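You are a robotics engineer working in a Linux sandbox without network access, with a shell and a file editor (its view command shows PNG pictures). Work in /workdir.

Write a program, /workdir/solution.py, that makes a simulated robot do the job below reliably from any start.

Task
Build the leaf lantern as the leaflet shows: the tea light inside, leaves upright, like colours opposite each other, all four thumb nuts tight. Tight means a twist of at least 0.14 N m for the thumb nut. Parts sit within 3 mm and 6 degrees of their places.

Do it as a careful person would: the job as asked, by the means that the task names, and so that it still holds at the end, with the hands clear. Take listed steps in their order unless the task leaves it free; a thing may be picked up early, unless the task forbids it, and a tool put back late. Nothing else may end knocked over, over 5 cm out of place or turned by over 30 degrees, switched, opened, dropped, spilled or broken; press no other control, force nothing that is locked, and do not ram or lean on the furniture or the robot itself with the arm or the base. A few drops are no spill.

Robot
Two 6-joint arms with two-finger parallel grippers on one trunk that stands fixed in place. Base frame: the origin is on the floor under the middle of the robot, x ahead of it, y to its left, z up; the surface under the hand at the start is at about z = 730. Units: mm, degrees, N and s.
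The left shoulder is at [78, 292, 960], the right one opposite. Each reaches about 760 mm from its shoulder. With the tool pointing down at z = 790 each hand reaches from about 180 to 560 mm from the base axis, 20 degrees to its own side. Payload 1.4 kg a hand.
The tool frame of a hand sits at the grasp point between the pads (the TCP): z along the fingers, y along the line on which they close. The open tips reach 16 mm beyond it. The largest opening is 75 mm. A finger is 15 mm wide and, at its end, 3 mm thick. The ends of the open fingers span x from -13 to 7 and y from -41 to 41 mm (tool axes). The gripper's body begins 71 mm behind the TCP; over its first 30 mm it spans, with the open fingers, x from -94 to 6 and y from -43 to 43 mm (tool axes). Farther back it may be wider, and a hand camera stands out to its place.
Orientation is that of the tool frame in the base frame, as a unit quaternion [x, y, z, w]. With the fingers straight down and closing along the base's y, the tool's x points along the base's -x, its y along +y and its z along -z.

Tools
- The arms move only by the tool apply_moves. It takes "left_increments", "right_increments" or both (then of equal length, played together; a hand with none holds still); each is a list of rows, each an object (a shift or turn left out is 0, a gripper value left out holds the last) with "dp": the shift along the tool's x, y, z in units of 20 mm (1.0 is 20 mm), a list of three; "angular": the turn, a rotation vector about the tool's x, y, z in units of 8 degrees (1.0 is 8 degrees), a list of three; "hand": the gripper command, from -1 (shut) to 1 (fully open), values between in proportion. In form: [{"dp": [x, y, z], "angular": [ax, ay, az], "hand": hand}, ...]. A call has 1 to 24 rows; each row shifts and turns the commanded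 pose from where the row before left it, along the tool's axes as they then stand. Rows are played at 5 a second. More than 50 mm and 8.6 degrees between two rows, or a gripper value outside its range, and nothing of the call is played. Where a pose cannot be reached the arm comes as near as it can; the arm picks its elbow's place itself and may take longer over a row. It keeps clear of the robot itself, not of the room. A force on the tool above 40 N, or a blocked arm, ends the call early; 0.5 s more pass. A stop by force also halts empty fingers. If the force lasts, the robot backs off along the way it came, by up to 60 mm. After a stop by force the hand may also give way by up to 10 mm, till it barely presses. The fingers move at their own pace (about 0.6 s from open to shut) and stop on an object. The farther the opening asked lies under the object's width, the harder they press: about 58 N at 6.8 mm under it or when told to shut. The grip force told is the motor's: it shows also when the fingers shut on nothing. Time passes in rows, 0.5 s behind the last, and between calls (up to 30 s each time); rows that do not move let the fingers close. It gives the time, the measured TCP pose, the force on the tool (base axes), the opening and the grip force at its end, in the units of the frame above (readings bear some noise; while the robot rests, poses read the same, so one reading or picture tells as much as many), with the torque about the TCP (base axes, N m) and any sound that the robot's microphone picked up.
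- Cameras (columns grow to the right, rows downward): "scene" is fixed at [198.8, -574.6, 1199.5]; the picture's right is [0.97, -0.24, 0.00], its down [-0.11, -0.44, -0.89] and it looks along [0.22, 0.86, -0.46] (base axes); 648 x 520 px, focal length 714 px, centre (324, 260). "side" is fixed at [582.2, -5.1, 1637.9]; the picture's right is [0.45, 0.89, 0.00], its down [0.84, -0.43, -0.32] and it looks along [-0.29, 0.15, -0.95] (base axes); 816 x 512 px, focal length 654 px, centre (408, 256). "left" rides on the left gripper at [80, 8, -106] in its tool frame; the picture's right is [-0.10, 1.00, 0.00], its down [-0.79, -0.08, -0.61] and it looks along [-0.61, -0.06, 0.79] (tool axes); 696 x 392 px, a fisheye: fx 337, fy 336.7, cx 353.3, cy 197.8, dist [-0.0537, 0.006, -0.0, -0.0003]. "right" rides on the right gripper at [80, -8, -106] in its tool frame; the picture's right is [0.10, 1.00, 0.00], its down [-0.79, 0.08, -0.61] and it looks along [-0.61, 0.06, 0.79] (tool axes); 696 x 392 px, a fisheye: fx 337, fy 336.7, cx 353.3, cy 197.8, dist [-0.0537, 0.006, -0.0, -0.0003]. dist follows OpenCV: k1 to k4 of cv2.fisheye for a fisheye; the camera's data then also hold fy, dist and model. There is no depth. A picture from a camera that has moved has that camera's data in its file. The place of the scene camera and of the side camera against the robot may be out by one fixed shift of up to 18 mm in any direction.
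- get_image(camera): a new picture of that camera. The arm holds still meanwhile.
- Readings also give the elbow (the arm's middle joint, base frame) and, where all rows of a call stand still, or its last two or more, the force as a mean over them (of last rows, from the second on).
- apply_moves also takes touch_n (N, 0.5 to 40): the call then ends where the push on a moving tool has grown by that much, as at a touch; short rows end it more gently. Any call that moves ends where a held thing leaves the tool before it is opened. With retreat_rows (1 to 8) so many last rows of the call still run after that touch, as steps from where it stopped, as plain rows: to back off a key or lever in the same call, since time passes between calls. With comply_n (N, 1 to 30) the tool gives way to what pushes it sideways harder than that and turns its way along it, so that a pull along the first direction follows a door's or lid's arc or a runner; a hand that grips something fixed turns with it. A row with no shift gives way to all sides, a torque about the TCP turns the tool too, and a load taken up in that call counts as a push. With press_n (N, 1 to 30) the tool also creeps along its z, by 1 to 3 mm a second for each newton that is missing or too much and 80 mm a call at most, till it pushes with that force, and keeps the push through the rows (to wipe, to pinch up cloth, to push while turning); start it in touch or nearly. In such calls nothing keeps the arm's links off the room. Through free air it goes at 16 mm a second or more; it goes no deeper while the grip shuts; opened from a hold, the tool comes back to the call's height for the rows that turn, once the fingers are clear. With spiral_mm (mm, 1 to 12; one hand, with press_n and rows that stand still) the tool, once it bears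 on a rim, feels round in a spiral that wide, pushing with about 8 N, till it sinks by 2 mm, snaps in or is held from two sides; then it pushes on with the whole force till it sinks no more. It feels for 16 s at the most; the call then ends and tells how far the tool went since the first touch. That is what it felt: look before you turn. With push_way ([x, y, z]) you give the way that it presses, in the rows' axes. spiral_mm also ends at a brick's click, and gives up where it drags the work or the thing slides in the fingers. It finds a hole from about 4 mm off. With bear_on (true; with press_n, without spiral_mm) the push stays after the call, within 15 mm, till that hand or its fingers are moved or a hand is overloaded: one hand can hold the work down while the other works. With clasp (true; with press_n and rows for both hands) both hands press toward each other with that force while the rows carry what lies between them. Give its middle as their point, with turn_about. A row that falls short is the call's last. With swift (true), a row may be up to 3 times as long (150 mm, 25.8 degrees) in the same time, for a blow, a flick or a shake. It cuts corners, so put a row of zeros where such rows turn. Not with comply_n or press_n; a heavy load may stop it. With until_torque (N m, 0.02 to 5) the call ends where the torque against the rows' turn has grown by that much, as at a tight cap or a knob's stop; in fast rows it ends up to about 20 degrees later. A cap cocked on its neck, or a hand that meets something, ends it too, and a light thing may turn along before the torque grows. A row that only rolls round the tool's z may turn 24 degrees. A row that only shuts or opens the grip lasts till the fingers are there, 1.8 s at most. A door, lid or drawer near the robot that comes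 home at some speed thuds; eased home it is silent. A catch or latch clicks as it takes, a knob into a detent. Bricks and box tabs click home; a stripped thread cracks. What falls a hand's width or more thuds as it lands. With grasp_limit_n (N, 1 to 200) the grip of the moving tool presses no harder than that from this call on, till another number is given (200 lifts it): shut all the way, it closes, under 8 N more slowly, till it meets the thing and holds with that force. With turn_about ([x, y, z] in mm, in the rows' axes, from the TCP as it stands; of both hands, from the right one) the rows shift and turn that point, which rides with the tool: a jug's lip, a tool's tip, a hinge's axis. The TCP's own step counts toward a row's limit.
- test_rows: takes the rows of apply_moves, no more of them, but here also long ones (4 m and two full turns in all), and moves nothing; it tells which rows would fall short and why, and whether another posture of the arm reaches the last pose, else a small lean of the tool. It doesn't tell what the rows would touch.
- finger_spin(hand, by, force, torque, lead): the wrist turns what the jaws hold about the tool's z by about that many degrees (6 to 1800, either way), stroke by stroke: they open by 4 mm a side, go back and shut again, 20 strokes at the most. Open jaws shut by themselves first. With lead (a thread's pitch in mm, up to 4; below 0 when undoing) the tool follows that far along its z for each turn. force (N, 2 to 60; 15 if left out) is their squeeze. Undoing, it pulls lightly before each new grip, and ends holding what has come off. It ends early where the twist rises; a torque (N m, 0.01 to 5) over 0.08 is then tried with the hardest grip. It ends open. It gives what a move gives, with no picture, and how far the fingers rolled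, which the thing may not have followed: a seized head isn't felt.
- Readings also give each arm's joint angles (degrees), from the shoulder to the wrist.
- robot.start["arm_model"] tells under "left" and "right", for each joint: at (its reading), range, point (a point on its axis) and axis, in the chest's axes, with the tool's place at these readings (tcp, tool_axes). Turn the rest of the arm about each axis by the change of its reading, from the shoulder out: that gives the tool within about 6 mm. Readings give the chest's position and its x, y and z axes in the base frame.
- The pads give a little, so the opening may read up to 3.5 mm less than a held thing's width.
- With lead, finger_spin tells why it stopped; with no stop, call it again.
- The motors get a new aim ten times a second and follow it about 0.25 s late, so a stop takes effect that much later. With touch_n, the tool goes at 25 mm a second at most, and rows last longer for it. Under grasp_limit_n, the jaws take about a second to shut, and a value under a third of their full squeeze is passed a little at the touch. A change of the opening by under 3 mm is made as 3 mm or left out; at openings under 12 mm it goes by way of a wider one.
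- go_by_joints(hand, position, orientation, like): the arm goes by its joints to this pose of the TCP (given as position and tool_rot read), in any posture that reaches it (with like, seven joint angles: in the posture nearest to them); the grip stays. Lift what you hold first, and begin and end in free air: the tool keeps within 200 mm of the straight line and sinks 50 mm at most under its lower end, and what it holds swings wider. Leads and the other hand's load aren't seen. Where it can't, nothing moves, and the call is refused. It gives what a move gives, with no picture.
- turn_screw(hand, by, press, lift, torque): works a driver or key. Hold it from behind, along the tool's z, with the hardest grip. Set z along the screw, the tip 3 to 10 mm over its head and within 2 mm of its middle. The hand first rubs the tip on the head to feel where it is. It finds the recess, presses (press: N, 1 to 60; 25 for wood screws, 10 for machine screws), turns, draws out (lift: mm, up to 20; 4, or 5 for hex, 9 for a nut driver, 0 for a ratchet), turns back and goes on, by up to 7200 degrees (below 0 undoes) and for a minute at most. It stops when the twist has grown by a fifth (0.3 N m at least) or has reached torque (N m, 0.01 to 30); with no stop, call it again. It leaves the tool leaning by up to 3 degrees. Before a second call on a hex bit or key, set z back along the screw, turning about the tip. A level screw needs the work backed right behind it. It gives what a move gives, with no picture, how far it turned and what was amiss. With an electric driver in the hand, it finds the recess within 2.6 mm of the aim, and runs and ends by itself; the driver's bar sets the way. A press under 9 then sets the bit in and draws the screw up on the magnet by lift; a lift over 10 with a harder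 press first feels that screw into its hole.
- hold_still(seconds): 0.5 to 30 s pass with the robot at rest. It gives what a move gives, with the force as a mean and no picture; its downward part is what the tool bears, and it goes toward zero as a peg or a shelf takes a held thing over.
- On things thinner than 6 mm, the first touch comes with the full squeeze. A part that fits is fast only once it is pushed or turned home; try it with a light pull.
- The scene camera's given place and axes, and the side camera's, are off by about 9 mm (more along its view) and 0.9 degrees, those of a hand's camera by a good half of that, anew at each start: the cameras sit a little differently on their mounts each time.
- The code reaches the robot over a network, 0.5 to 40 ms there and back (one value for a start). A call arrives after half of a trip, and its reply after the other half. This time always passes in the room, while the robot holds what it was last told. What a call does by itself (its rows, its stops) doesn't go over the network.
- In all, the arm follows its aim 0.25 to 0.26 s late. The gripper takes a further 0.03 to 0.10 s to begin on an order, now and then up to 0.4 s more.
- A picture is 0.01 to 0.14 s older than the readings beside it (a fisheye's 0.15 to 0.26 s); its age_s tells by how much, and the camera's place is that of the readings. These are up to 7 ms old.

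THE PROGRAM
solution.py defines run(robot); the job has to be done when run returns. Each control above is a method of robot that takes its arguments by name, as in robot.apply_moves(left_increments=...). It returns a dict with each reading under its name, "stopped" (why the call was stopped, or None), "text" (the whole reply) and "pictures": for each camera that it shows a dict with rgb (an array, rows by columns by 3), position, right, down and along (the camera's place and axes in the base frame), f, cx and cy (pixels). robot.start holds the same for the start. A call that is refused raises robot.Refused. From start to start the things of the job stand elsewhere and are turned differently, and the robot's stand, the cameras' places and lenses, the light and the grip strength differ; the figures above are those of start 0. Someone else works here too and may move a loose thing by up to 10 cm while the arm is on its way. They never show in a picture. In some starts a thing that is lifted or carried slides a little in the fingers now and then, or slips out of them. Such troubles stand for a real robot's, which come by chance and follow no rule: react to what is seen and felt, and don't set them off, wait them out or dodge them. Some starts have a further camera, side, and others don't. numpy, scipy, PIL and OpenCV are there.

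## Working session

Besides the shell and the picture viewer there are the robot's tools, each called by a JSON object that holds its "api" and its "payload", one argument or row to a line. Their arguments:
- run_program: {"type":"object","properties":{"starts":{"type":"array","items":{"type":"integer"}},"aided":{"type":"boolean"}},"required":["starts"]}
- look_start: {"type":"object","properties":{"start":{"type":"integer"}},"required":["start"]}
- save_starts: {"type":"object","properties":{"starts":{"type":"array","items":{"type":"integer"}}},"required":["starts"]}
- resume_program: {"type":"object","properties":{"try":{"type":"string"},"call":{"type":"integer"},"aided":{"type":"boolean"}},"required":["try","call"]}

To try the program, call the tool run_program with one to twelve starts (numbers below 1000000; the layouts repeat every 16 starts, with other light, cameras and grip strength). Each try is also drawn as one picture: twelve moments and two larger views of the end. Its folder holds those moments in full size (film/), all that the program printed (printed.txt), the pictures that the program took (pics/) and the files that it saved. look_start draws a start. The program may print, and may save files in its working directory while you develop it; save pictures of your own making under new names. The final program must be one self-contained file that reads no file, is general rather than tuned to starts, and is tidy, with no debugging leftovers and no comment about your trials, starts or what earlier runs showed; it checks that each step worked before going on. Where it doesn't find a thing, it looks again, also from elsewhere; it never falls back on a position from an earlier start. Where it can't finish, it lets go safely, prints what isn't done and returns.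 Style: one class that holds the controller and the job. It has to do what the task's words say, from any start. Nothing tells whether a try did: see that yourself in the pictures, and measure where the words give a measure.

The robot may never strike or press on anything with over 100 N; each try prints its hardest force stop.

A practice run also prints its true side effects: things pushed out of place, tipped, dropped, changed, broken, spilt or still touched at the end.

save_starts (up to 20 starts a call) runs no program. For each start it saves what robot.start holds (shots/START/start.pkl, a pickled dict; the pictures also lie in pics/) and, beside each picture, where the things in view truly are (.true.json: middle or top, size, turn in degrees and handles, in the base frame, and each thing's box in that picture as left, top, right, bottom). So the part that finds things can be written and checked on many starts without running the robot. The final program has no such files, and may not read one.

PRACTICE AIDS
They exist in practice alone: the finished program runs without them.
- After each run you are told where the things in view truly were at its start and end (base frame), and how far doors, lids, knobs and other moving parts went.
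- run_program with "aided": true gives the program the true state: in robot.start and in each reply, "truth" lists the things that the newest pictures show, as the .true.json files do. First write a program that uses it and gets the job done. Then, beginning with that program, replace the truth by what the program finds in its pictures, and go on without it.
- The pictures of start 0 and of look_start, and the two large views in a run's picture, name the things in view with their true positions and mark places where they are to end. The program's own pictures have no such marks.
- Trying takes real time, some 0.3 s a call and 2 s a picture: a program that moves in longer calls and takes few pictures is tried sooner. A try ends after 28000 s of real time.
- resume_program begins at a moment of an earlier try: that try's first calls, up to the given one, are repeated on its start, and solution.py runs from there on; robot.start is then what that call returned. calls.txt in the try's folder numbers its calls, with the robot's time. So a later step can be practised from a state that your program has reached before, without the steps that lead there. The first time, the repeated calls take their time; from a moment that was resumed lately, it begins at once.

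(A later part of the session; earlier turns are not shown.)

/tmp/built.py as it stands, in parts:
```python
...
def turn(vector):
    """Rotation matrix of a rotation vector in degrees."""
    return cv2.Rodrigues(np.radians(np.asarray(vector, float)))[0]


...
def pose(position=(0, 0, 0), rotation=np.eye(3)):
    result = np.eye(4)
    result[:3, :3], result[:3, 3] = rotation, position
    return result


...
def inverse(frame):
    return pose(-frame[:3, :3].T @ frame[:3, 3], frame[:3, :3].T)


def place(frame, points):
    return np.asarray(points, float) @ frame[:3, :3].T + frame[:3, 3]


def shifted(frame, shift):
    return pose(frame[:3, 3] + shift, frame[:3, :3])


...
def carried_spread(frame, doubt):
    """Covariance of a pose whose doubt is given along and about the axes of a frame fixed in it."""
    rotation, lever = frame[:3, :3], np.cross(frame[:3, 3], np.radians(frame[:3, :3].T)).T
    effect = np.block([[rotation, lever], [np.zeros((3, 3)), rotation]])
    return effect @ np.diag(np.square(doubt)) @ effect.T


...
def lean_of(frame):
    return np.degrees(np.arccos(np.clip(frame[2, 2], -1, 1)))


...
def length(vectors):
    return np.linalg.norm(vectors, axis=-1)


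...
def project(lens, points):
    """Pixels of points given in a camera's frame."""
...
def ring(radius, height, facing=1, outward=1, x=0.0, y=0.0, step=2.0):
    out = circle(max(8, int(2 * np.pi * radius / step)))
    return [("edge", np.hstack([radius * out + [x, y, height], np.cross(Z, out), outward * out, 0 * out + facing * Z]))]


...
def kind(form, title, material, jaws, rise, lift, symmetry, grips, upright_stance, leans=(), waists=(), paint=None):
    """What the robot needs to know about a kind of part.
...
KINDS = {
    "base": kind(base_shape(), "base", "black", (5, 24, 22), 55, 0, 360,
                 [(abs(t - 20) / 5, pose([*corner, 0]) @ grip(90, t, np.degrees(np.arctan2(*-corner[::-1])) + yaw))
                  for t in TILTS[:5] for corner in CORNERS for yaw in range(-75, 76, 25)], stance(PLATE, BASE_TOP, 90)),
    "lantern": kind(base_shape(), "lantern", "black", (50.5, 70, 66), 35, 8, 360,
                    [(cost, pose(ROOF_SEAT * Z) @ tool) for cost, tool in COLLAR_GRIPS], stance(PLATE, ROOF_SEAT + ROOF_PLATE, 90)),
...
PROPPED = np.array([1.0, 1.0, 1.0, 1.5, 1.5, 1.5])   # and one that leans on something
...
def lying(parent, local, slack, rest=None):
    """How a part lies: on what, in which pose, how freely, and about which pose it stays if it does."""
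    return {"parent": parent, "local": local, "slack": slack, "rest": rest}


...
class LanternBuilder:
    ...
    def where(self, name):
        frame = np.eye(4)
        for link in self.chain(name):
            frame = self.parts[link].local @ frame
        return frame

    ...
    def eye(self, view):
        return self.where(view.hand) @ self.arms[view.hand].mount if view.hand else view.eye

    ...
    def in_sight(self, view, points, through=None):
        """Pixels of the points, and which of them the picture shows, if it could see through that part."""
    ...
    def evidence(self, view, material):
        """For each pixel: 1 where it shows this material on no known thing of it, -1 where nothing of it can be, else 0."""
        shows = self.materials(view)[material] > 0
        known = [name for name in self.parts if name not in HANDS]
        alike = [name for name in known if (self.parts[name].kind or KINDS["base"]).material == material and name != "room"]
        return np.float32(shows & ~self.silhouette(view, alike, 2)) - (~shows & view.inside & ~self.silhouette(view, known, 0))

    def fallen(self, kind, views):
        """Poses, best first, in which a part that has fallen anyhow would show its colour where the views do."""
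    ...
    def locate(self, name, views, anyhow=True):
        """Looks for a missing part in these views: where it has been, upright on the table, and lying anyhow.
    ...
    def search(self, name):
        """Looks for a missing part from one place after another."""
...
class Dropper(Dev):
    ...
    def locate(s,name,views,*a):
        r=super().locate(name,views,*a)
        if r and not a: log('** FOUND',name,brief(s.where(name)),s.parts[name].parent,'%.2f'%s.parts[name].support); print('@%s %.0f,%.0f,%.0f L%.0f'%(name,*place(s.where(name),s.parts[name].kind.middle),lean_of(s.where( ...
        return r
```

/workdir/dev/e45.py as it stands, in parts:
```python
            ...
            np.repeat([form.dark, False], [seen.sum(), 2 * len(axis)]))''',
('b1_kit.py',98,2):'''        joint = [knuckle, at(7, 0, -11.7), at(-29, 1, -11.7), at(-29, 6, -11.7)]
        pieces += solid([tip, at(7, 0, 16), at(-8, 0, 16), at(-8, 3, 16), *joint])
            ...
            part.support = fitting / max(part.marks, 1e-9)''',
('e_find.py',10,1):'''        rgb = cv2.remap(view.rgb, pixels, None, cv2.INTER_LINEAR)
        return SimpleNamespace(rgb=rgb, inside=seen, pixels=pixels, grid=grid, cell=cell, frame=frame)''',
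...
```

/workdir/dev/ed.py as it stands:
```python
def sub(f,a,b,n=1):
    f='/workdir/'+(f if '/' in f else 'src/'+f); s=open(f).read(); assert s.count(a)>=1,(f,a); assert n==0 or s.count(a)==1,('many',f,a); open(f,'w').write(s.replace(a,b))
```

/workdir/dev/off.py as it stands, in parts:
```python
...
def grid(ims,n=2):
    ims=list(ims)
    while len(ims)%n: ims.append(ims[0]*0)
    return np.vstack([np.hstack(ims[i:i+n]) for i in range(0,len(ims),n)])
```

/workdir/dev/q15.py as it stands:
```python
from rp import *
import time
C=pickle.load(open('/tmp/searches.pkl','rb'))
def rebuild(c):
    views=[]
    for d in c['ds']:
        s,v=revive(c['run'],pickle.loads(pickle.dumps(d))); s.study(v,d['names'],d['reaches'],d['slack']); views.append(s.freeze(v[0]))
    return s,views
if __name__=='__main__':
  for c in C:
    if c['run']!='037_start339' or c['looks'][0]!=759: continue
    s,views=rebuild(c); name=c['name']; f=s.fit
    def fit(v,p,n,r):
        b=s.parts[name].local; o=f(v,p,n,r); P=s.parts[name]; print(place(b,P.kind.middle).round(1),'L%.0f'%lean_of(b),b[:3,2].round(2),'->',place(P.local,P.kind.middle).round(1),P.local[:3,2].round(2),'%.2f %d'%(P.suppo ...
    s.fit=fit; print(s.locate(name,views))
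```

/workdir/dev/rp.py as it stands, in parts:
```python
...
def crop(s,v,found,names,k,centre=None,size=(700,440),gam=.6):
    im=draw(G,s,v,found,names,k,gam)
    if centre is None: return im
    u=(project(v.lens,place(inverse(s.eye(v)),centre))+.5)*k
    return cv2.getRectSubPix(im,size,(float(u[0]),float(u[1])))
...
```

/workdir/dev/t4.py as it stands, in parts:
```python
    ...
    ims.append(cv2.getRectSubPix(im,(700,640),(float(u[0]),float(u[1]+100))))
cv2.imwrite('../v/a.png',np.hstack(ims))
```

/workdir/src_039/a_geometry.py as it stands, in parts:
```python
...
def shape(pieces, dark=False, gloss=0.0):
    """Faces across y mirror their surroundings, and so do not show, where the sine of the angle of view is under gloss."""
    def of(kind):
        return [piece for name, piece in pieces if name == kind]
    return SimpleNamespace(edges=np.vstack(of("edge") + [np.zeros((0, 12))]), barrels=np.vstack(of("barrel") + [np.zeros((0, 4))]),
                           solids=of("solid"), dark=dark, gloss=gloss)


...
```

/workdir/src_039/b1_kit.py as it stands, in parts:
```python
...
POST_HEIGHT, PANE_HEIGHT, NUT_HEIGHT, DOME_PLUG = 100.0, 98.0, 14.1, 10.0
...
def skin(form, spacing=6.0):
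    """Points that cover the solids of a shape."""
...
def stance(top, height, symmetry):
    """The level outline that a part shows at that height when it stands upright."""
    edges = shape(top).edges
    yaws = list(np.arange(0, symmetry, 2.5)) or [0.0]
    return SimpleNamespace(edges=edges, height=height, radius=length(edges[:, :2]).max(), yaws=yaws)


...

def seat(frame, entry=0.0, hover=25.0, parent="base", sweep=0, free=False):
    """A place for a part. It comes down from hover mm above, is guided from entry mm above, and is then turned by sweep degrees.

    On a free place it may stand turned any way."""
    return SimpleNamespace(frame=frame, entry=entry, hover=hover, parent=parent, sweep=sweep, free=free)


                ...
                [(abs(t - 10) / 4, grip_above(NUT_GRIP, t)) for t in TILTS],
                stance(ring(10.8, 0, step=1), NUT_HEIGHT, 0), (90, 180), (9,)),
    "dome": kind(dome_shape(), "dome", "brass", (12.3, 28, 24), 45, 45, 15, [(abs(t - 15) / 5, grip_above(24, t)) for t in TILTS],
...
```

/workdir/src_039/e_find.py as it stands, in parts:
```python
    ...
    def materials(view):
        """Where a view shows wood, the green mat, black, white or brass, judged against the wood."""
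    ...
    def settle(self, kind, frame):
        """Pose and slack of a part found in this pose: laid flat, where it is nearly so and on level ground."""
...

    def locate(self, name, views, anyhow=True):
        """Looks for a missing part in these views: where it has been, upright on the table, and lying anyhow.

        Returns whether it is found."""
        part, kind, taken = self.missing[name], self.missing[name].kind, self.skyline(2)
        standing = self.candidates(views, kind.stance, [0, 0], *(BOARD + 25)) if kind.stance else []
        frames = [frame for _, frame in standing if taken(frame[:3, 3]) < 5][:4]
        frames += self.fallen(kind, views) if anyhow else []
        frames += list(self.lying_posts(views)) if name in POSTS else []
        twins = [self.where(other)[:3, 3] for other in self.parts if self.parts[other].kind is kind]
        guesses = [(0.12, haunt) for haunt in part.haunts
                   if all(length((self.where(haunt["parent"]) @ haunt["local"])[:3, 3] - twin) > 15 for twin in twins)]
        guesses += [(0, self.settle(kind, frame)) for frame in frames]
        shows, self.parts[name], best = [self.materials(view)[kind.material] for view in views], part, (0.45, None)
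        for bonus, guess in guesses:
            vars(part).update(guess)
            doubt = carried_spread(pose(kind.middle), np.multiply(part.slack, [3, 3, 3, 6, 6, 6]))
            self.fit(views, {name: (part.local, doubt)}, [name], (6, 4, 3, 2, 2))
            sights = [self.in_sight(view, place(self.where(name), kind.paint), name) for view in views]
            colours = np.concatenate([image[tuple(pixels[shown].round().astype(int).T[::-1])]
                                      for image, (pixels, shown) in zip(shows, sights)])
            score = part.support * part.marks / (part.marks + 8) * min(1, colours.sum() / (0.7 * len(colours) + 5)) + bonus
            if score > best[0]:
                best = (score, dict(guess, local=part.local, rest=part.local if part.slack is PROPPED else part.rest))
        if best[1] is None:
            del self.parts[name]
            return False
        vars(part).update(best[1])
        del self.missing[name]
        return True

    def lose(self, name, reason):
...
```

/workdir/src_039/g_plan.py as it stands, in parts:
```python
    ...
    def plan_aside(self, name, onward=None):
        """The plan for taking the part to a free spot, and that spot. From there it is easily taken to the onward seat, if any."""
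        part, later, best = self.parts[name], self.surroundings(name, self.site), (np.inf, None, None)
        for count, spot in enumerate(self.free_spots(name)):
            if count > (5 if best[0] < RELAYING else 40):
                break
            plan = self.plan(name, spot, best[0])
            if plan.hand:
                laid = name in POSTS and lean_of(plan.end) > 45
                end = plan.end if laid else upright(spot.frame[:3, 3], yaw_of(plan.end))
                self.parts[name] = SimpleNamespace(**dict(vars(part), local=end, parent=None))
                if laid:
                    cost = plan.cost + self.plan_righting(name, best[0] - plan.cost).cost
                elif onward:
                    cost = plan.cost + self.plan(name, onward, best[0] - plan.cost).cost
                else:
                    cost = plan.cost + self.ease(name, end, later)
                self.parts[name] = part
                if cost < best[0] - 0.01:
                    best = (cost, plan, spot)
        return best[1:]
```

```bash
cd /workdir/dev; cat > q16.py <<'E'
from q15 import *
KINDS['nut'].leans=(0,45,90,180)
for c in C:
    if not c['name'].startswith('nut'): continue
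    s,views=rebuild(c); name=c['name']; f=s.fit; res=[]
    def fit(v,p,n,r):
        o=f(v,p,n,r); P=s.parts[name]; res.append((P.support,lean_of(P.local),place(s.where(name),P.kind.middle))); return o
    s.fit=fit; ok=s.locate(name,views)
    if not ok: print(c['run'],'NOT FOUND',c['found']); continue
    m=place(s.where(name),KINDS['nut'].middle); by={}
    for su,le,p in res:
        if length(p-m)<9: k=int(round(le/45)*45); by[k]=max(by.get(k,0),su)
    old=re.search(r'z\[([^]]*)\]',c['found']) if (re:=__import__('re')) else 0
    print(c['run'],c['looks'][0],'was L%.0f'%np.degrees(np.arccos(float(old.group(1).split()[2]))) if old else '','now L%.0f'%lean_of(s.where(name)),s.parts[name].parent or '',' '.join('%d:%.2f'%x for x in sorted(by.items())),'next',c['next'],flush=True)
E
timeout 575 python3 q16.py
```

```text
035_start102 580 was L0 now L0  0:0.93 next [0.9, 0.93, 0.88, 0.89]
035_start102 640 was L0 now L0  0:0.96 45:0.71 90:0.56 next [1.0, 0.94, 0.9, 0.9]
035_start103 658 was L0 now L0  0:0.99 45:0.77 90:0.58 next [1.0, 0.95, 0.84, 0.8]
035_start104 642 was L0 now L0  0:0.97 180:0.61 next [0.87, 0.94, 0.96, 0.91]
035_start104 714 was L0 now L0  0:0.98 45:0.70 90:0.64 next [0.91, 0.94, 0.96, 0.9]
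035_start107 669 was L0 now L0  0:0.99 next [1.0, 0.97, 0.91, 0.78]
035_start109 533 was L0 now L0  0:0.95 45:0.73 90:0.58 180:0.60 next [0.96, 0.91, 0.69, 0.71]
035_start109 584 was L0 now L0  0:0.99 45:0.70 90:0.54 next [0.97, 0.93, 0.96, 0.84]
035_start109 645 was L0 now L0  0:0.96 45:0.63 180:0.48 next [0.93, 0.95, 0.93, 0.79]
035_start111 137 was L0 now L0  0:0.99 45:0.75 90:0.58 next [1.0, 0.99, 0.91, 0.88]
035_start111 761 was L0 now L0  0:0.97 45:0.74 90:0.71 next [1.0, 1.0, 0.94, 0.91]
035_start111 869 was L0 now L0  0:0.99 45:0.81 90:0.60 next [0.97, 0.85, 0.91, 0.8]
035_start113 429 was L0 now L0  0:0.97 45:0.65 90:0.52 180:0.63 next [1.0, 0.98, 0.91, 0.88]
035_start114 658 was L0 now L0  0:0.63 next []
035_start114 675 was L0 now L0  0:0.62 next []
035_start114 684 was L0 now L0  0:0.64 next []
035_start114 693 was L0 now L0  0:0.66 next []
035_start114 744 was L180 now L180  0:0.41 45:0.63 90:0.56 180:0.70 next [0.93, 0.89, 0.95]
035_start114 777 was L91 now L91  0:0.66 45:0.68 90:0.89 next [0.94, 0.97, 0.87]
035_start114 811 was L47 now L47  0:0.49 45:0.85 90:0.67 next [0.93, 0.84, 0.84]
035_start117 58 was L0 now L1  0:0.98 45:0.66 90:0.68 next [0.94, 0.94, 0.96, 0.87]
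035_start117 516 was L180 now L180  0:0.61 180:0.95 next [0.96, 0.85, 0.8]
035_start117 546 was L180 now L180  0:0.47 135:0.73 180:0.93 next [0.97, 0.98, 0.86, 0.83]
035_start117 575 was L89 now L90  0:0.67 45:0.69 90:0.82 next [1.0, 0.9, 0.88]
035_start124 722 was L0 now L0  0:0.98 45:0.70 90:0.57 180:0.56 next [0.94, 0.99, 0.92, 0.88]
036_start302 774  now L90  0:0.58 45:0.61 90:0.93 next []
036_start302 786  now L90  0:0.58 45:0.60 90:0.95 next []
036_start302 798  now L90  0:0.54 45:0.63 90:0.94 next []
036_start302 810  now L90  0:0.62 45:0.63 90:0.96 next []
036_start302 822  now L90  0:0.57 45:0.64 90:0.93 next []
036_start302 834  now L90  0:0.52 45:0.65 90:0.97 next []
036_start302 846  now L90  0:0.57 45:0.61 90:0.94 next []
036_start307 885  now L0  0:0.94 45:0.67 90:0.60 180:0.74 next []
036_start307 896  now L0  0:0.96 45:0.69 90:0.54 180:0.78 next []
036_start307 907  now L0  0:0.92 45:0.70 90:0.59 180:0.72 next []
036_start307 918  now L0  0:0.92 45:0.67 90:0.60 180:0.72 next []
036_start307 929  now L0  0:0.96 45:0.70 90:0.59 180:0.75 next []
036_start307 940  now L0  0:0.95 45:0.72 90:0.60 180:0.73 next []
036_start307 951  now L0  0:0.97 45:0.70 90:0.59 180:0.75 next []
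036_start315 1042  now L0  0:0.99 45:0.73 90:0.55 180:0.50 next [0.97, 0.94, 0.96, 0.83]
037_start320 554 was L0 now L0  0:0.62 45:0.49 90:0.37 180:0.40 next [0.81, 0.83, 0.84, 0.73]
037_start320 618 was L0 now L0  0:0.99 45:0.71 90:0.59 next [0.96, 0.94, 0.89, 0.94]
037_start321 633 was L0 now L0  0:0.98 45:0.69 90:0.60 180:0.57 next [1.0, 1.0, 1.0, 1.0]
037_start323 518 was L0 now L0  0:0.99 45:0.64 90:0.59 next [0.94, 0.91, 0.96, 0.94]
037_start323 579 was L0 now L5  0:0.95 45:0.69 90:0.57 180:0.70 next [0.89, 0.92, 0.9, 0.92]
037_start323 764 was L0 now L0  0:0.99 180:0.47 next [0.97, 0.95, 0.93, 0.9]
037_start325 604 was L180 now L179  0:0.45 180:0.67 next [0.73, 0.69, 0.62, 0.53]
037_start325 635 was L90 now L90  0:0.56 45:0.65 90:0.84 next [0.97, 0.93, 0.93, 0.85]
037_start325 701 was L0 now L0  0:0.96 45:0.62 90:0.66 next [0.94, 0.94, 0.86, 0.75]
037_start325 751 was L0 now L0  0:0.94 45:0.64 90:0.61 next [0.87, 0.87, 0.95, 0.78]
037_start325 808 was L180 now L180  180:0.55 next [0.87, 0.69, 0.74]
037_start325 838 was L91 now L91  0:0.64 45:0.58 90:0.84 next [0.9, 0.87, 0.88]
037_start325 864 was L0 now L0  0:0.91 45:0.66 90:0.57 next [0.88, 0.95, 0.91, 0.8]
037_start326 556 was L90 now L90  0:0.66 45:0.64 90:0.91 180:0.42 next [0.97, 0.9, 0.85]
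037_start327 686 was L0 now L0  0:0.97 45:0.69 90:0.56 next [0.94, 0.97, 0.9, 0.92]
037_start327 737 was L0 now L0  0:0.99 45:0.73 90:0.53 180:0.51 next [1.0, 0.95, 0.96, 0.82]
037_start329 513 was L0 now L0  0:0.94 45:0.64 90:0.53 next [0.94, 0.92, 0.93, 0.93]
037_start329 567 was L0 now L0  0:0.96 45:0.69 90:0.56 next [0.94, 0.87, 0.9, 0.83]
037_start329 700 was L90 now L90  0:0.62 45:0.60 90:0.89 next [0.95]
037_start330 604 was L90 now L90  0:0.60 45:0.66 90:0.83 next []
037_start330 727 was L180 now L178  0:0.47 45:0.65 90:0.59 180:0.82 next []
037_start330 925 was L180 now L178  0:0.54 90:0.52 180:0.89 next []
037_start330 953 was L180 now L180  0:0.61 180:0.92 next [0.89, 0.83, 0.83]
037_start330 980 was L92 now L92  0:0.65 45:0.71 90:0.96 next [0.96, 0.89, 0.85]
037_start330 1006 was L0 now L0  0:0.99 45:0.78 90:0.64 180:0.55 next [0.97, 0.97, 0.91, 0.92]
037_start330 1025 was L0 now L0  0:1.00 45:0.74 90:0.58 180:0.52 next [0.92, 0.91, 0.91, 0.98]
037_start330 1098 was L91 now L91  0:0.67 45:0.72 90:0.93 next [0.99, 0.92]
037_start330 1126 was L46 now L47  0:0.60 45:0.90 90:0.63 next [0.86, 0.85, 0.93, 0.88]
037_start331 610 was L0 now L0  0:0.98 45:0.71 90:0.59 next [0.99, 0.98, 0.86, 0.92]
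037_start331 663 was L0 now L0  0:0.87 45:0.64 90:0.59 180:0.68 next [0.97, 0.88, 0.93, 0.88]
037_start331 712 was L0 now L0  0:0.98 45:0.71 90:0.57 next [0.96, 0.92, 0.86, 0.93]
037_start331 782 was L180 now L180  0:0.43 180:0.85 next [0.99, 0.8, 0.85]
037_start331 811 was L88 now L88  0:0.57 45:0.58 90:0.89 next [0.92]
037_start339 684 was L0 now L0  0:0.98 45:0.64 90:0.60 next [0.95, 0.94, 0.97, 0.9]
037_start339 759 was L0 now L47  0:0.63 45:0.91 90:0.60 next [0.55, 0.59, 0.58, 0.59]
037_start339 842 was L90 now L90  0:0.50 45:0.58 90:0.84 next []
037_start339 852 was L90 now L90  0:0.51 45:0.55 90:0.84 next []
037_start339 922 was L90 now L45  0:0.51 45:0.57 90:0.54 next []
037_start339 932 was L90 now L90  0:0.47 45:0.51 90:0.67 next []
037_start339 943 was L90 now L90  0:0.48 45:0.52 90:0.60 180:0.36 next []
037_start339 954 was L90 now L90  0:0.51 45:0.52 90:0.65 180:0.32 next []
037_start339 965 was L90 now L90  0:0.46 45:0.52 90:0.68 next []
037_start339 977 was L90 now L90  0:0.50 45:0.49 90:0.69 180:0.41 next []
037_start339 988 was L90 now L90  0:0.48 45:0.49 90:0.71 180:0.42 next []
038_start406 639 was L0 now L0  0:0.94 45:0.73 90:0.67 next []
038_start410 78 was L0 now L0  0:0.98 45:0.73 90:0.59 180:0.50 next [1.0, 0.93, 0.94, 0.84]
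038_start410 693 was L0 now L0  0:1.00 45:0.71 90:0.60 180:0.60 next [1.0, 1.0, 0.98, 1.0]
038_start410 756 was L0 now L1 base 0:0.92 180:0.75 next [0.93, 1.0, 0.74, 0.91]
```

```bash
cd /workdir/dev; cat > q17.py <<'E'
from q15 import *
KINDS['nut'].leans=(0,45,90,180)
ims=[]
for c in C:
    if c['name'].startswith('nut') and (c['run'],c['looks'][0]) not in (('035_start114',658),('037_start320',554),('037_start325',808)): continue
    s,views=rebuild(c); name=c['name']
    ok=s.locate(name,views)
    if not ok: print(c['run'],name,'NOT FOUND',c['found']); continue
    P=s.parts[name]; s.fit(views,{name:(P.local,np.eye(6)*1e-6)},[name],(2,))
    m=place(s.where(name),P.kind.middle)
    print(c['run'],c['looks'][0],name,m.round(),'L%.0f'%lean_of(s.where(name)),'%.2f'%P.support,'next',c['next'],flush=True)
    if P.support<.7:
        vs=sorted(views,key=lambda v:-s.in_sight(v,place(s.where(name),P.kind.paint),name)[1].sum())[:2]
        for v in vs:
            im=crop(s,v,None,[name],5,m,(350,260)); cv2.putText(im,'%s %d'%(c['run'][-9:],c['looks'][0]),(3,14),0,.5,(0,0,255),1); ims.append(im)
cv2.imwrite('../v/a.png',grid(ims[:24],4))
E
timeout 575 python3 q17.py
```

```text
035_start100 684 dome [  88. -129.   18.] L0 0.82 next [0.89, 0.74, 0.85, 0.89]
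035_start103 142 light [ -97. -266.   16.] L0 0.76 next [0.71, 0.65, 0.67, 0.69]
035_start107 772 dome [ -73. -257.   18.] L0 0.84 next [0.89, 0.86, 0.8, 0.56]
035_start109 711 dome [ -56. -334.   18.] L0 0.82 next [0.92, 0.84, 0.9, 0.91]
035_start111 49 light [-145.  -72.   17.] L0 0.89 next [0.75, 0.79, 0.56, 0.77]
035_start113 37 light [ -47. -225.   16.] L0 0.87 next [0.75, 0.83, 0.68, 0.7]
035_start113 561 dome [-101. -258.   18.] L0 0.87 next [0.88, 0.85, 0.95, 0.98]
035_start114 48 light [ -34. -109.   14.] L131 0.62 next [0.76, 0.55, 0.74, 0.51]
035_start114 91 light [ 100. -354.   16.] L4 0.92 next [0.16, 0.17, 0.3, 0.33]
035_start114 103 light [ -82. -166.   17.] L0 0.56 next [0.3, 0.33]
035_start114 658 nut3 [  10. -107.    7.] L0 0.60 next []
035_start114 894 dome [  43. -135.   18.] L0 0.85 next [0.94, 0.92, 0.97, 0.82]
035_start117 181 light [-169. -232.   15.] L1 0.77 next [0.88, 0.75, 0.94, 0.9]
035_start117 724 dome [ -75. -115.  137.] L7 0.50 next [0.57, 0.88, 0.83, 0.87]
035_start124 51 light [-164.   44.   17.] L1 0.83 next [0.88, 0.81, 0.8, 0.91]
035_start124 781 dome [ -93. -130.   18.] L0 0.87 next [0.98, 0.93, 0.73, 0.94]
036_start305 1417 dome [ -87. -238.   18.] L0 0.90 next [0.84, 0.81, 0.81, 0.67]
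036_start313 1378 dome [-109. -239.   18.] L0 0.86 next [0.95, 0.93, 0.95, 0.96]
036_start313 1400 dome [ -62. -208.   18.] L0 0.87 next [0.83, 0.93, 0.95, 0.92]
037_start320 554 nut0 [-27. -83. 126.] L0 0.61 next [0.81, 0.83, 0.84, 0.73]
037_start321 1479 dome [-112. -271.   18.] L0 0.84 next [0.92, 0.81, 0.73, 0.51]
037_start323 1655 dome [ -69. -322.   18.] L0 0.85 next [0.95, 0.91, 0.95, 0.94]
037_start325 808 nut3 [-92.  -9. 126.] L180 0.56 next [0.87, 0.69, 0.74]
037_start325 1765 dome [ -42. -169.   18.] L130 0.83 next [0.93, 0.38, 0.97]
037_start325 1798 dome [ -59. -166.   18.] L130 0.83 next [0.8, 0.71]
037_start327 1601 dome [ -16. -156.   18.] L0 0.87 next [0.88, 0.9, 0.83, 0.82]
037_start330 1808 dome [ 136. -151.   19.] L130 0.78 next []
037_start330 1849 dome [ 136. -152.   17.] L133 0.71 next []
037_start330 1858 dome [ 136. -151.   17.] L134 0.84 next [0.5, 0.5, 0.0, 0.0]
037_start330 1872 dome [ 133. -151.   17.] L134 0.70 next []
037_start330 1881 dome [ 133. -150.   16.] L133 0.82 next []
037_start334 1465 dome [  17. -178.   23.] L8 0.50 next [0.67, 0.32, 0.77, 0.77]
038_start403 1502 dome [  81. -231.   26.] L45 0.67 next [0.7, 0.73, 0.41, 0.72]
038_start404 1616 dome [  79. -132.   18.] L0 0.87 next [0.97, 0.85, 0.92, 0.84]
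038_start409 1624 dome [  17. -119.   18.] L0 0.80 next [0.86, 0.9, 0.84, 0.76]
```

View /workdir/v/a.png

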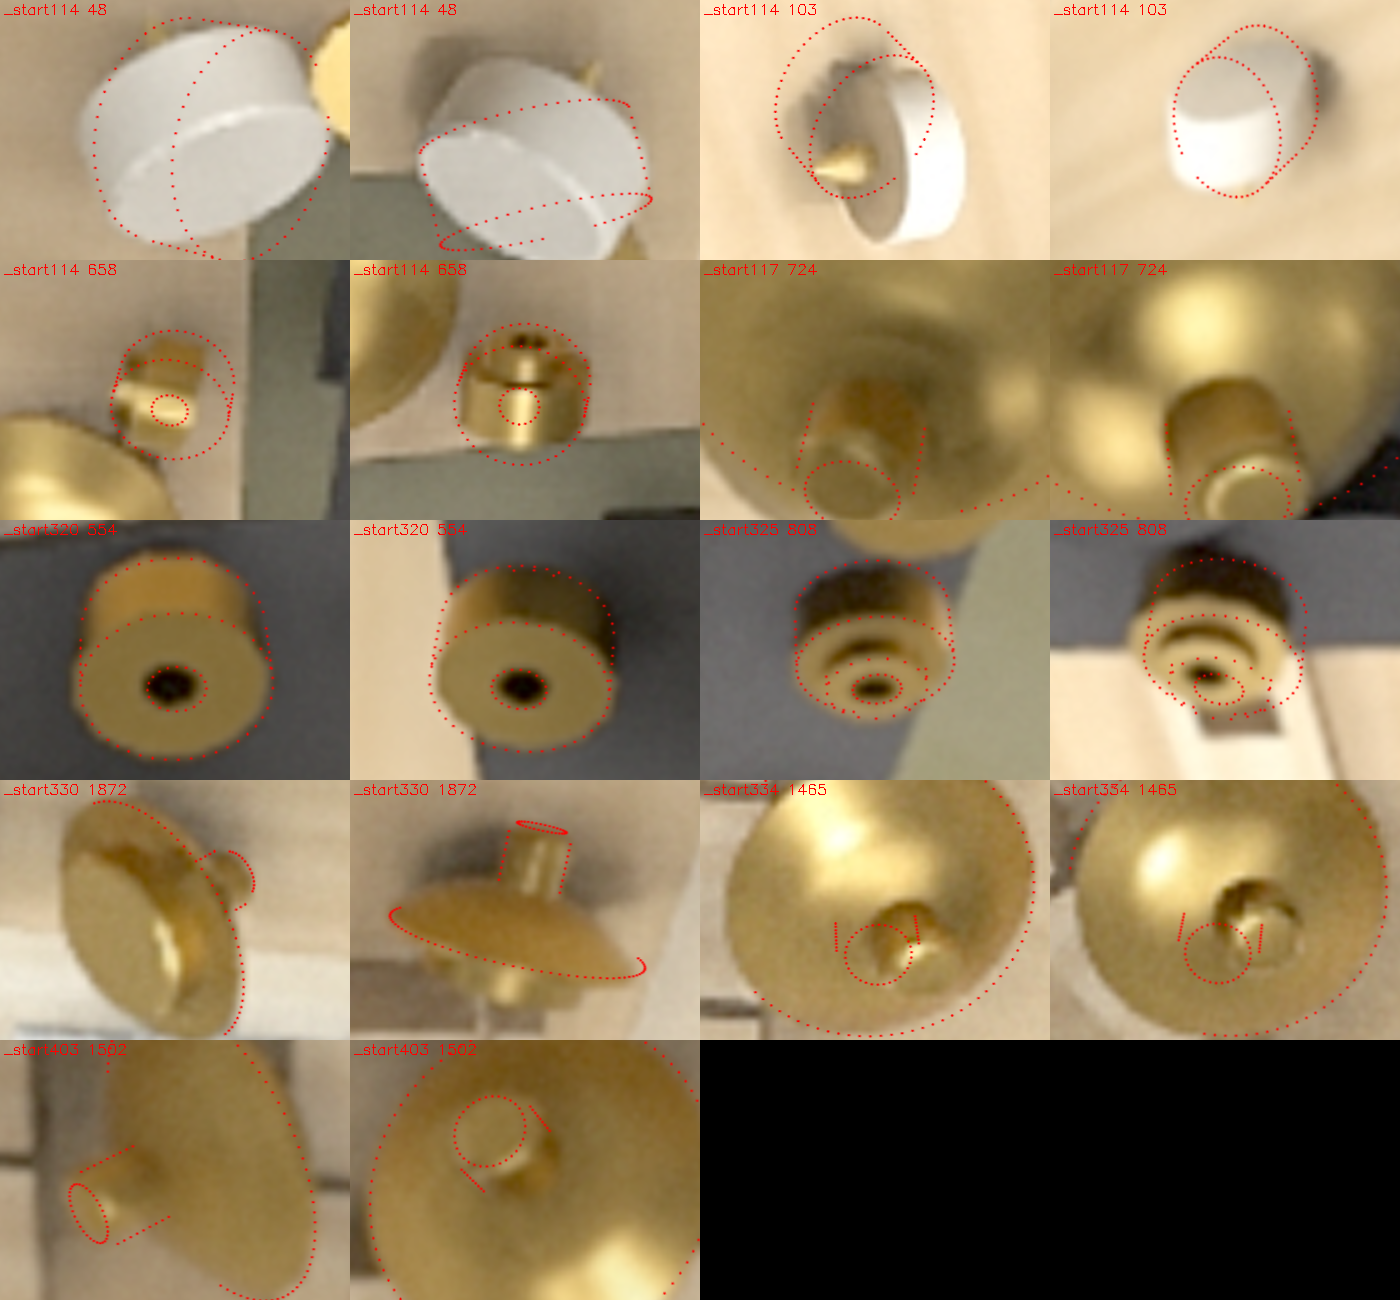

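```bash
cd /workdir/dev; cat ed.py; cat > q18.py <<'E'
from q15 import *
ims=[]
for c in C:
    if (c['run'],c['looks'][0]) not in (('035_start114',658),('035_start114',103),('035_start114',48)): continue
    s,views=rebuild(c); name=c['name']; P=s.missing[name]
    s.locate(name,views); m=place(s.where(name),P.kind.middle); s.missing[name]=s.parts.pop(name)
    for f in s.fallen(P.kind,views)[:12]:
        if length(place(f,P.kind.middle)-m)<30: print(name,place(f,P.kind.middle).round(),'L%.0f'%lean_of(f),f[:3,2].round(2))
    print()
    for v in views:
        e=s.evidence(v,P.kind.material); u=project(v.lens,place(inverse(v.eye),m))
        im=v.rgb[:,:,::-1].copy(); a=cv2.getRectSubPix(im.astype(np.uint8),(87,87),tuple(map(float,u)))
        b=cv2.getRectSubPix(np.repeat((e*120+128).astype(np.uint8)[...,None],3,2),(87,87),tuple(map(float,u)))
        ims.append(cv2.resize(np.hstack([a,b]),None,fx=2,fy=2))
cv2.imwrite('../v/a.png',grid(ims,4))
E
python3 q18.py
```

```text
def sub(f,a,b,n=1):
    f='/workdir/'+(f if '/' in f else 'src/'+f); s=open(f).read(); assert s.count(a)>=1,(f,a); assert n==0 or s.count(a)==1,('many',f,a); open(f,'w').write(s.replace(a,b))
light [ -33. -105.   22.] L90 [ 1.  -0.1  0. ]
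light [ -36. -107.   22.] L90 [-0.16 -0.99  0.  ]
light [ -34. -109.   19.] L90 [ 0.16 -0.99  0.  ]
light [ -37. -105.   24.] L0 [0. 0. 1.]
light [ -34. -101.   22.] L132 [-0.57 -0.47 -0.67]
light [ -35. -105.   18.] L90 [-0.25  0.97  0.  ]
light [ -34. -105.   19.] L132 [-0.26 -0.7  -0.67]
light [ -32. -108.   19.] L90 [ 0.67 -0.74  0.  ]
light [ -35. -105.   18.] L90 [-0.61  0.79  0.  ]
light [ -34. -105.   18.] L90 [-0.93  0.37  0.  ]
light [ -37. -104.   25.] L90 [-0.55 -0.83  0.  ]
```

View /workdir/v/a.png

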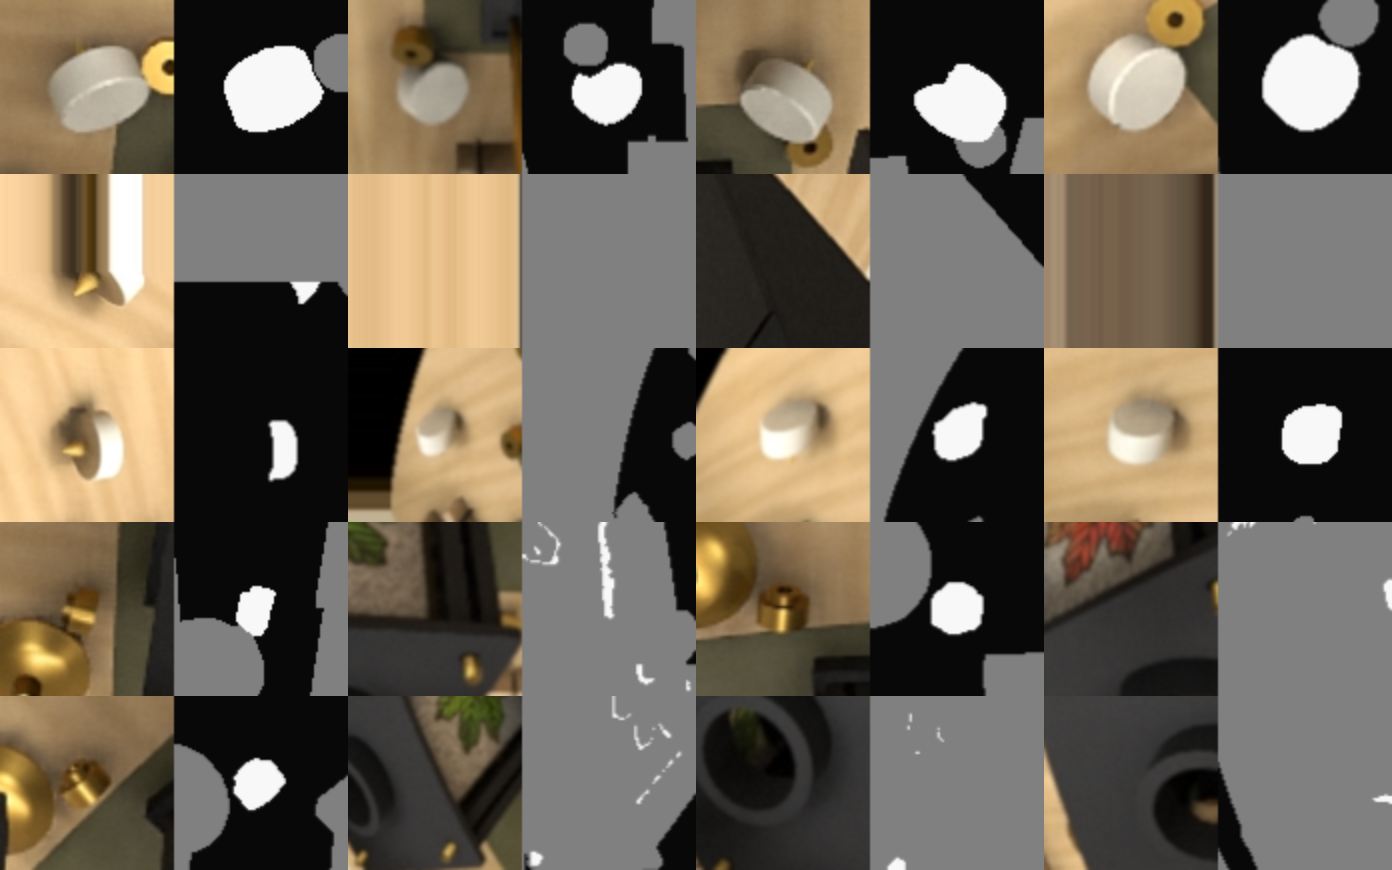

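```bash
cd /workdir/dev; python3 - <<'E'
from ed import sub
sub('b1_kit.py','stance(ring(10.8, 0, step=1), NUT_HEIGHT, 0), (90, 180), (9,)),','stance(ring(10.8, 0, step=1), NUT_HEIGHT, 0), (45, 90, 180), (9,)),')
sub('b1_kit.py','''def seat(frame, entry''','''def tumbled(kind, frame):
    """The ways in which a part could rest on the spot where it has this pose."""
    centre, floor = kind.skin.mean(0), place(frame, kind.skin)[:, 2].min()
    for lean, yaw in product(kind.leans, range(0, 360, 20)):
        if lean % 180 or not yaw:
            other = pose(place(frame, centre), turn(Z * yaw) @ turn(X * lean)) @ pose(-centre)
            yield shifted(other, (floor - place(other, kind.skin)[:, 2].min()) * Z)


def seat(frame, entry''')
sub('e_find.py','''    def locate(self, name, views, anyhow=True):''','''    def likeliest(self, name, views, guesses, best, reaches=(6, 4, 3, 2, 2)):
        """Fits the part from each pair of a bonus and a way of lying. Returns the score and the way of the best, or the given one."""
        part, kind = self.parts[name], self.parts[name].kind
        shows = [self.materials(view)[kind.material] for view in views]
        for bonus, guess in guesses:
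            vars(part).update(guess)
            doubt = carried_spread(pose(kind.middle), np.multiply(part.slack, [3, 3, 3, 6, 6, 6]))
            self.fit(views, {name: (part.local, doubt)}, [name], reaches)
            sights = [self.in_sight(view, place(self.where(name), kind.paint), name) for view in views]
            colours = np.concatenate([image[tuple(pixels[shown].round().astype(int).T[::-1])]
                                      for image, (pixels, shown) in zip(shows, sights)])
            score = part.support * part.marks / (part.marks + 8) * min(1, colours.sum() / (0.7 * len(colours) + 5)) + bonus
            if score > best[0]:
                best = (score, dict(guess, local=part.local, rest=part.local if part.slack is PROPPED else part.rest))
        return best

    def locate(self, name, views, anyhow=True):''')
sub('e_find.py','''        shows, self.parts[name], best = [self.materials(view)[kind.material] for view in views], part, (0.45, None)
        for bonus, guess in guesses:
            vars(part).update(guess)
            doubt = carried_spread(pose(kind.middle), np.multiply(part.slack, [3, 3, 3, 6, 6, 6]))
            self.fit(views, {name: (part.local, doubt)}, [name], (6, 4, 3, 2, 2))
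            sights = [self.in_sight(view, place(self.where(name), kind.paint), name) for view in views]
            colours = np.concatenate([image[tuple(pixels[shown].round().astype(int).T[::-1])]
                                      for image, (pixels, shown) in zip(shows, sights)])
            score = part.support * part.marks / (part.marks + 8) * min(1, colours.sum() / (0.7 * len(colours) + 5)) + bonus
            if score > best[0]:
                best = (score, dict(guess, local=part.local, rest=part.local if part.slack is PROPPED else part.rest))
        if best[1] is None:
            del self.parts[name]
            return False
        vars(part).update(best[1])
        del self.missing[name]
        return True
''','''        self.parts[name] = part
        score, found = self.likeliest(name, views, guesses, (0.3, None))
        del self.parts[name]
        if found and anyhow and kind.small and score < 0.75 and not found["parent"]:
            guesses = [(0, self.settle(kind, frame)) for frame in tumbled(kind, found["local"])]
            self.parts[name] = part
            score, found = self.likeliest(name, views, guesses, (score, found), (14, 9, 6, 4, 3, 2, 2))
            del self.parts[name]
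        if score > 0.45:
            self.parts[name] = self.missing.pop(name)
            vars(part).update(found)
        return score > 0.45
''')
E
cat > q17.py <<'E'
from q15 import *
import time
ims=[]; from multiprocessing import Pool
def one(c):
    s,views=rebuild(c); name=c['name']; sc=[]; f=s.likeliest
    def lk(*a):
        r=f(*a); sc.append('%.2f L%.0f'%(r[0],lean_of(r[1]['local']) if r[1] else -1)); return r
    s.likeliest=lk; t=time.time()
    ok=s.locate(name,views); ims=[]
    if not ok: return '%s %s NOT FOUND %s %s'%(c['run'],name,c['found'],sc),[]
    P=s.parts[name]; s.fit(views,{name:(P.local,np.eye(6)*1e-6)},[name],(2,))
    m=place(s.where(name),P.kind.middle)
    if len(sc)>1 and sc[0]!=sc[1]:
        vs=sorted(views,key=lambda v:-s.in_sight(v,place(s.where(name),P.kind.paint),name)[1].sum())[:2]
        for v in vs:
            im=crop(s,v,None,[name],3,m,(230,180)); cv2.putText(im,'%s %d'%(c['run'][-9:],c['looks'][0]),(3,14),0,.5,(0,0,255),1); ims.append(im)
    return (' '.join(map(str,(c['run'],c['looks'][0],name,m.round(),'L%.0f'%lean_of(s.where(name)),'%.2f'%P.support,sc,'%.0fs'%(time.time()-t)))) if len(sc)>1 else ''),ims
with Pool(2) as p:
    for t,i in p.imap(one,C):
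        if t: print(t,flush=True)
        ims+=i
cv2.imwrite('../v/a.png',grid(ims[:48],6))
E
OMP_NUM_THREADS=1 timeout 575 python3 q17.py
```

```text
035_start114 48 light [ -40. -108.   12.] L132 0.85 ['0.64 L131', '0.82 L132'] 7s
035_start114 91 light [ 100. -348.   11.] L138 0.96 ['0.47 L4', '0.61 L138'] 5s
035_start114 103 light [ -92. -153.   18.] L90 0.78 ['0.45 L0', '0.74 L90'] 12s
035_start114 658 nut3 [   9. -110.   10.] L90 0.91 ['0.61 L0', '0.87 L90'] 9s
035_start114 675 nut3 [   9. -110.   10.] L90 0.83 ['0.70 L0', '0.78 L90'] 6s
035_start114 684 nut3 [   9. -110.   10.] L90 0.91 ['0.70 L0', '0.85 L90'] 6s
035_start114 693 nut3 [   9. -111.   10.] L90 0.89 ['0.74 L0', '0.84 L90'] 6s
035_start114 744 nut2 [-15.  83.   8.] L180 0.71 ['0.68 L180', '0.68 L180'] 7s
035_start117 724 dome [ -72. -114.  138.] L20 0.85 ['0.49 L7', '0.85 L20'] 10s
037_start320 554 nut0 [-27. -83. 126.] L0 0.63 ['0.60 L0', '0.62 L0'] 8s
037_start325 604 nut2 [-53.  -3. 129.] L180 0.67 ['0.65 L179', '0.65 L180'] 7s
037_start325 808 nut3 [-92.  -9. 126.] L180 0.56 ['0.54 L180', '0.54 L180'] 6s
037_start330 1808 dome [ 136. -151.   19.] L130 0.78 ['0.69 L130', '0.69 L130'] 7s
037_start334 1465 dome [  19. -178.   13.] L130 0.57 ['0.48 L8', '0.54 L130'] 7s
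037_start339 922 nut1 [ 18. -16. 128.] L90 0.80 ['0.55 L45', '0.78 L90'] 7s
037_start339 943 nut1 [ 19. -20. 128.] L90 0.60 ['0.70 L90', '0.70 L90'] 7s
038_start403 1502 dome [  81. -219.   15.] L130 0.79 ['0.64 L45', '0.73 L130'] 6s
```

View /workdir/v/a.png

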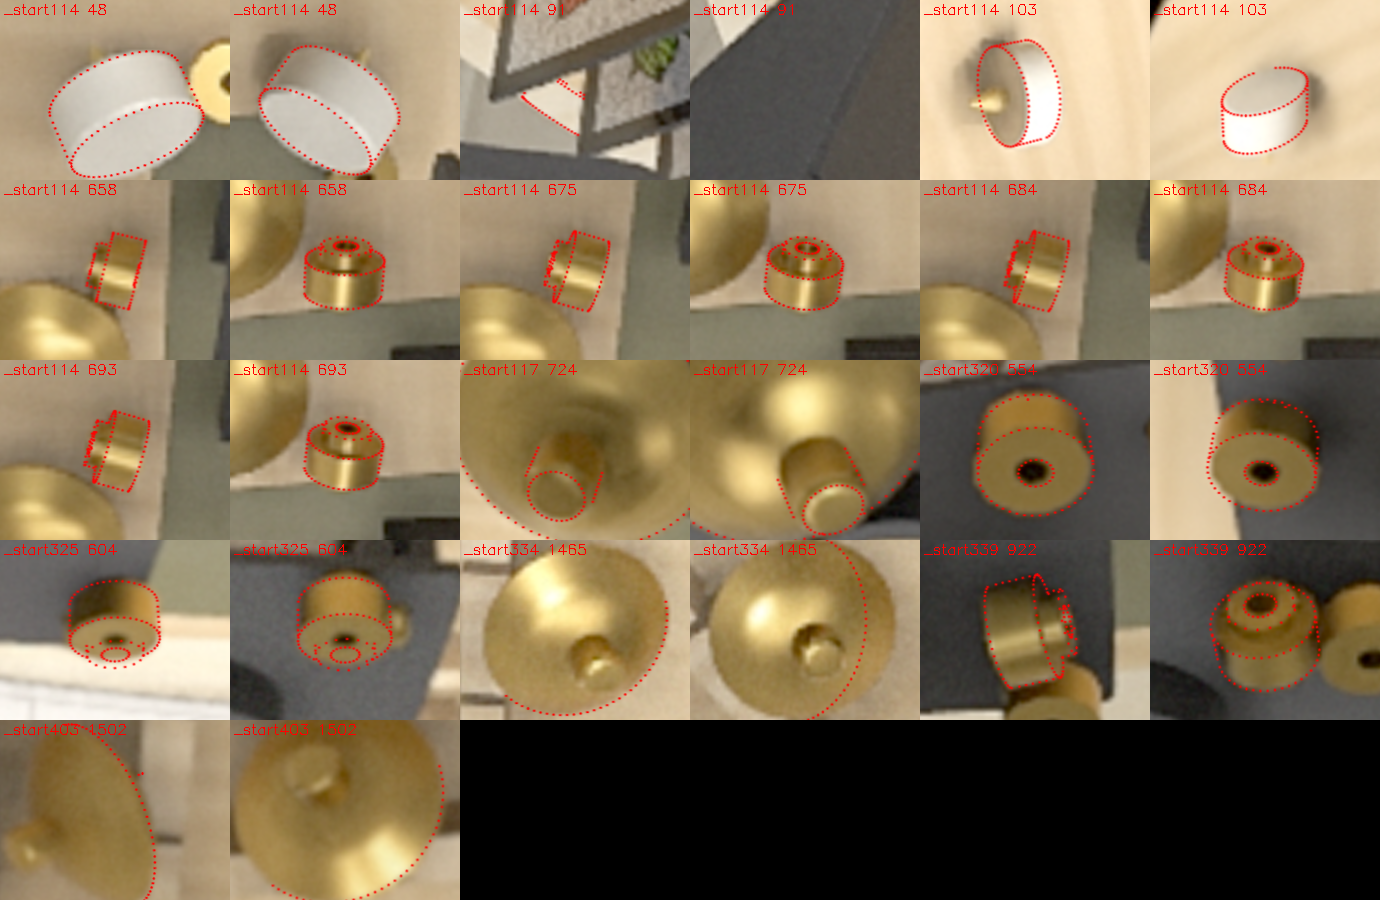

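```bash
cd /workdir; grep -n "def ring" -A22 src/a_geometry.py; grep -n "def outline" -A22 src/a_geometry.py; cd dev; cat > q19.py <<'E'
from q15 import *
for c in C:
    if (c['run'],c['looks'][0]) not in (('037_start330',1808),('037_start325',1765),('037_start325',1798)): continue
    s,views=rebuild(c); name='dome'; s.locate(name,views); P=s.parts[name]; f0=P.form; l0=P.local; o=[]
    for r in np.arange(17,20.1,.5):
        for h in (0,0.5,1):
            P.form=shape([("edge",f0.edges)]+[("solid",b) for b in f0.solids[:-1]]+ring(r,h,-1)); P.local=l0
            s.fit(views,{name:(l0,np.eye(6))},[name],(3,2,2)); o.append((round(P.support*P.marks),round(P.support,2),r,h))
    print(c['run'],sorted(o)[::-1][:6])
E
python3 q19.py
```

```text
177:def ring(radius, height, facing=1, outward=1, x=0.0, y=0.0, step=2.0):
178-    out = circle(max(8, int(2 * np.pi * radius / step)))
179-    return [("edge", np.hstack([radius * out + [x, y, height], np.cross(Z, out), outward * out, 0 * out + facing * Z]))]
180-
181-
182-def barrel(radius, low, high, x=0.0, y=0.0, step=3.0):
183-    count = max(2, int((high - low) / step))
184-    heights = low + (high - low) * (np.arange(count) + 1) / (count + 1)
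185-    return [("barrel", np.array([[x, y, z, radius] for z in heights]))] + lump(radius * circle(12)[:, :2] + [x, y], low, high)
186-
187-
188-def drum(radius, low, high, step=2.0):
189-    return ring(radius, high, 1, step=step) + ring(radius, low, -1, step=step) + barrel(radius, low, high, step=step)
190-
191-
192-def shape(pieces, dark=False, gloss=0.0):
193-    """Faces across y mirror their surroundings, and so do not show, where the sine of the angle of view is under gloss."""
194-    def of(kind):
195-        return [piece for name, piece in pieces if name == kind]
196-    return SimpleNamespace(edges=np.vstack(of("edge") + [np.zeros((0, 12))]), barrels=np.vstack(of("barrel") + [np.zeros((0, 4))]),
197-                           solids=of("solid"), dark=dark, gloss=gloss)
198-
199-
200:def outline(form, eye):
201-    """Points, tangents and outward directions (zero on a crease) of the edges that face the eye, and which are dark inside."""
202-    points, tangents, one, two = np.split(form.edges, 4, 1)
203-    sight = unit(eye - points)
204-    sight[:, 1] *= np.abs(sight[:, 1]) > form.gloss
205-    first, second = (sight * one).sum(1), (sight * two).sum(1)
206-    seen = np.maximum(first, second) > 0.03
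207-    outward = (one + two) * (np.minimum(first, second) < 1e-6)[:, None]
208-    axis, radius = form.barrels[:, :3], form.barrels[:, 3:]
209-    toward = (eye - axis) * [1, 1, 0]
210-    cosine = np.minimum(radius / (length(toward)[:, None] + 1e-9), 1)
211-    walls = [unit(toward) * cosine + side * np.cross(Z, unit(toward)) * np.sqrt(1 - cosine ** 2) for side in (1, -1)]
212-    return (np.vstack([points[seen], *(axis + radius * wall for wall in walls)]),
213-            np.vstack([tangents[seen], np.tile(Z, (2 * len(axis), 1))]),
214-            np.vstack([outward[seen], *walls]),
215-            np.repeat([form.dark, False], [seen.sum(), 2 * len(axis)]))
216-
217-
218-def hidden(form, eye, points, margin):
219-    """Which points the shape, grown by the margin, hides from the eye (all in its own frame)."""
220-    result = np.zeros(len(points), bool)
221-    rays = points - eye
222-    squares = (rays ** 2).sum(1)
037_start325 [(228, np.float64(0.81), np.float64(19.5), 1), (221, np.float64(0.8), np.float64(18.5), 0), (220, np.float64(0.79), np.float64(19.0), 1), (220, np.float64(0.78), np.float64(19.0), 0), (211, np.float64(0.78), np.float64(18.0), 0), (210, np.float64(0.75), np.float64(19.0), 0.5)]
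037_start325 [(236, np.float64(0.87), np.float64(19.0), 0), (233, np.float64(0.86), np.float64(19.0), 1), (233, np.float64(0.86), np.float64(19.0), 0.5), (229, np.float64(0.85), np.float64(18.5), 0.5), (229, np.float64(0.85), np.float64(18.5), 0), (226, np.float64(0.82), np.float64(19.5), 1)]
037_start330 [(96, np.float64(0.81), np.float64(19.0), 1), (95, np.float64(0.81), np.float64(18.0), 1), (95, np.float64(0.81), np.float64(18.0), 0.5), (95, np.float64(0.79), np.float64(19.5), 1), (95, np.float64(0.79), np.float64(19.5), 0.5), (94, np.float64(0.81), np.float64(19.0), 0.5)]
```

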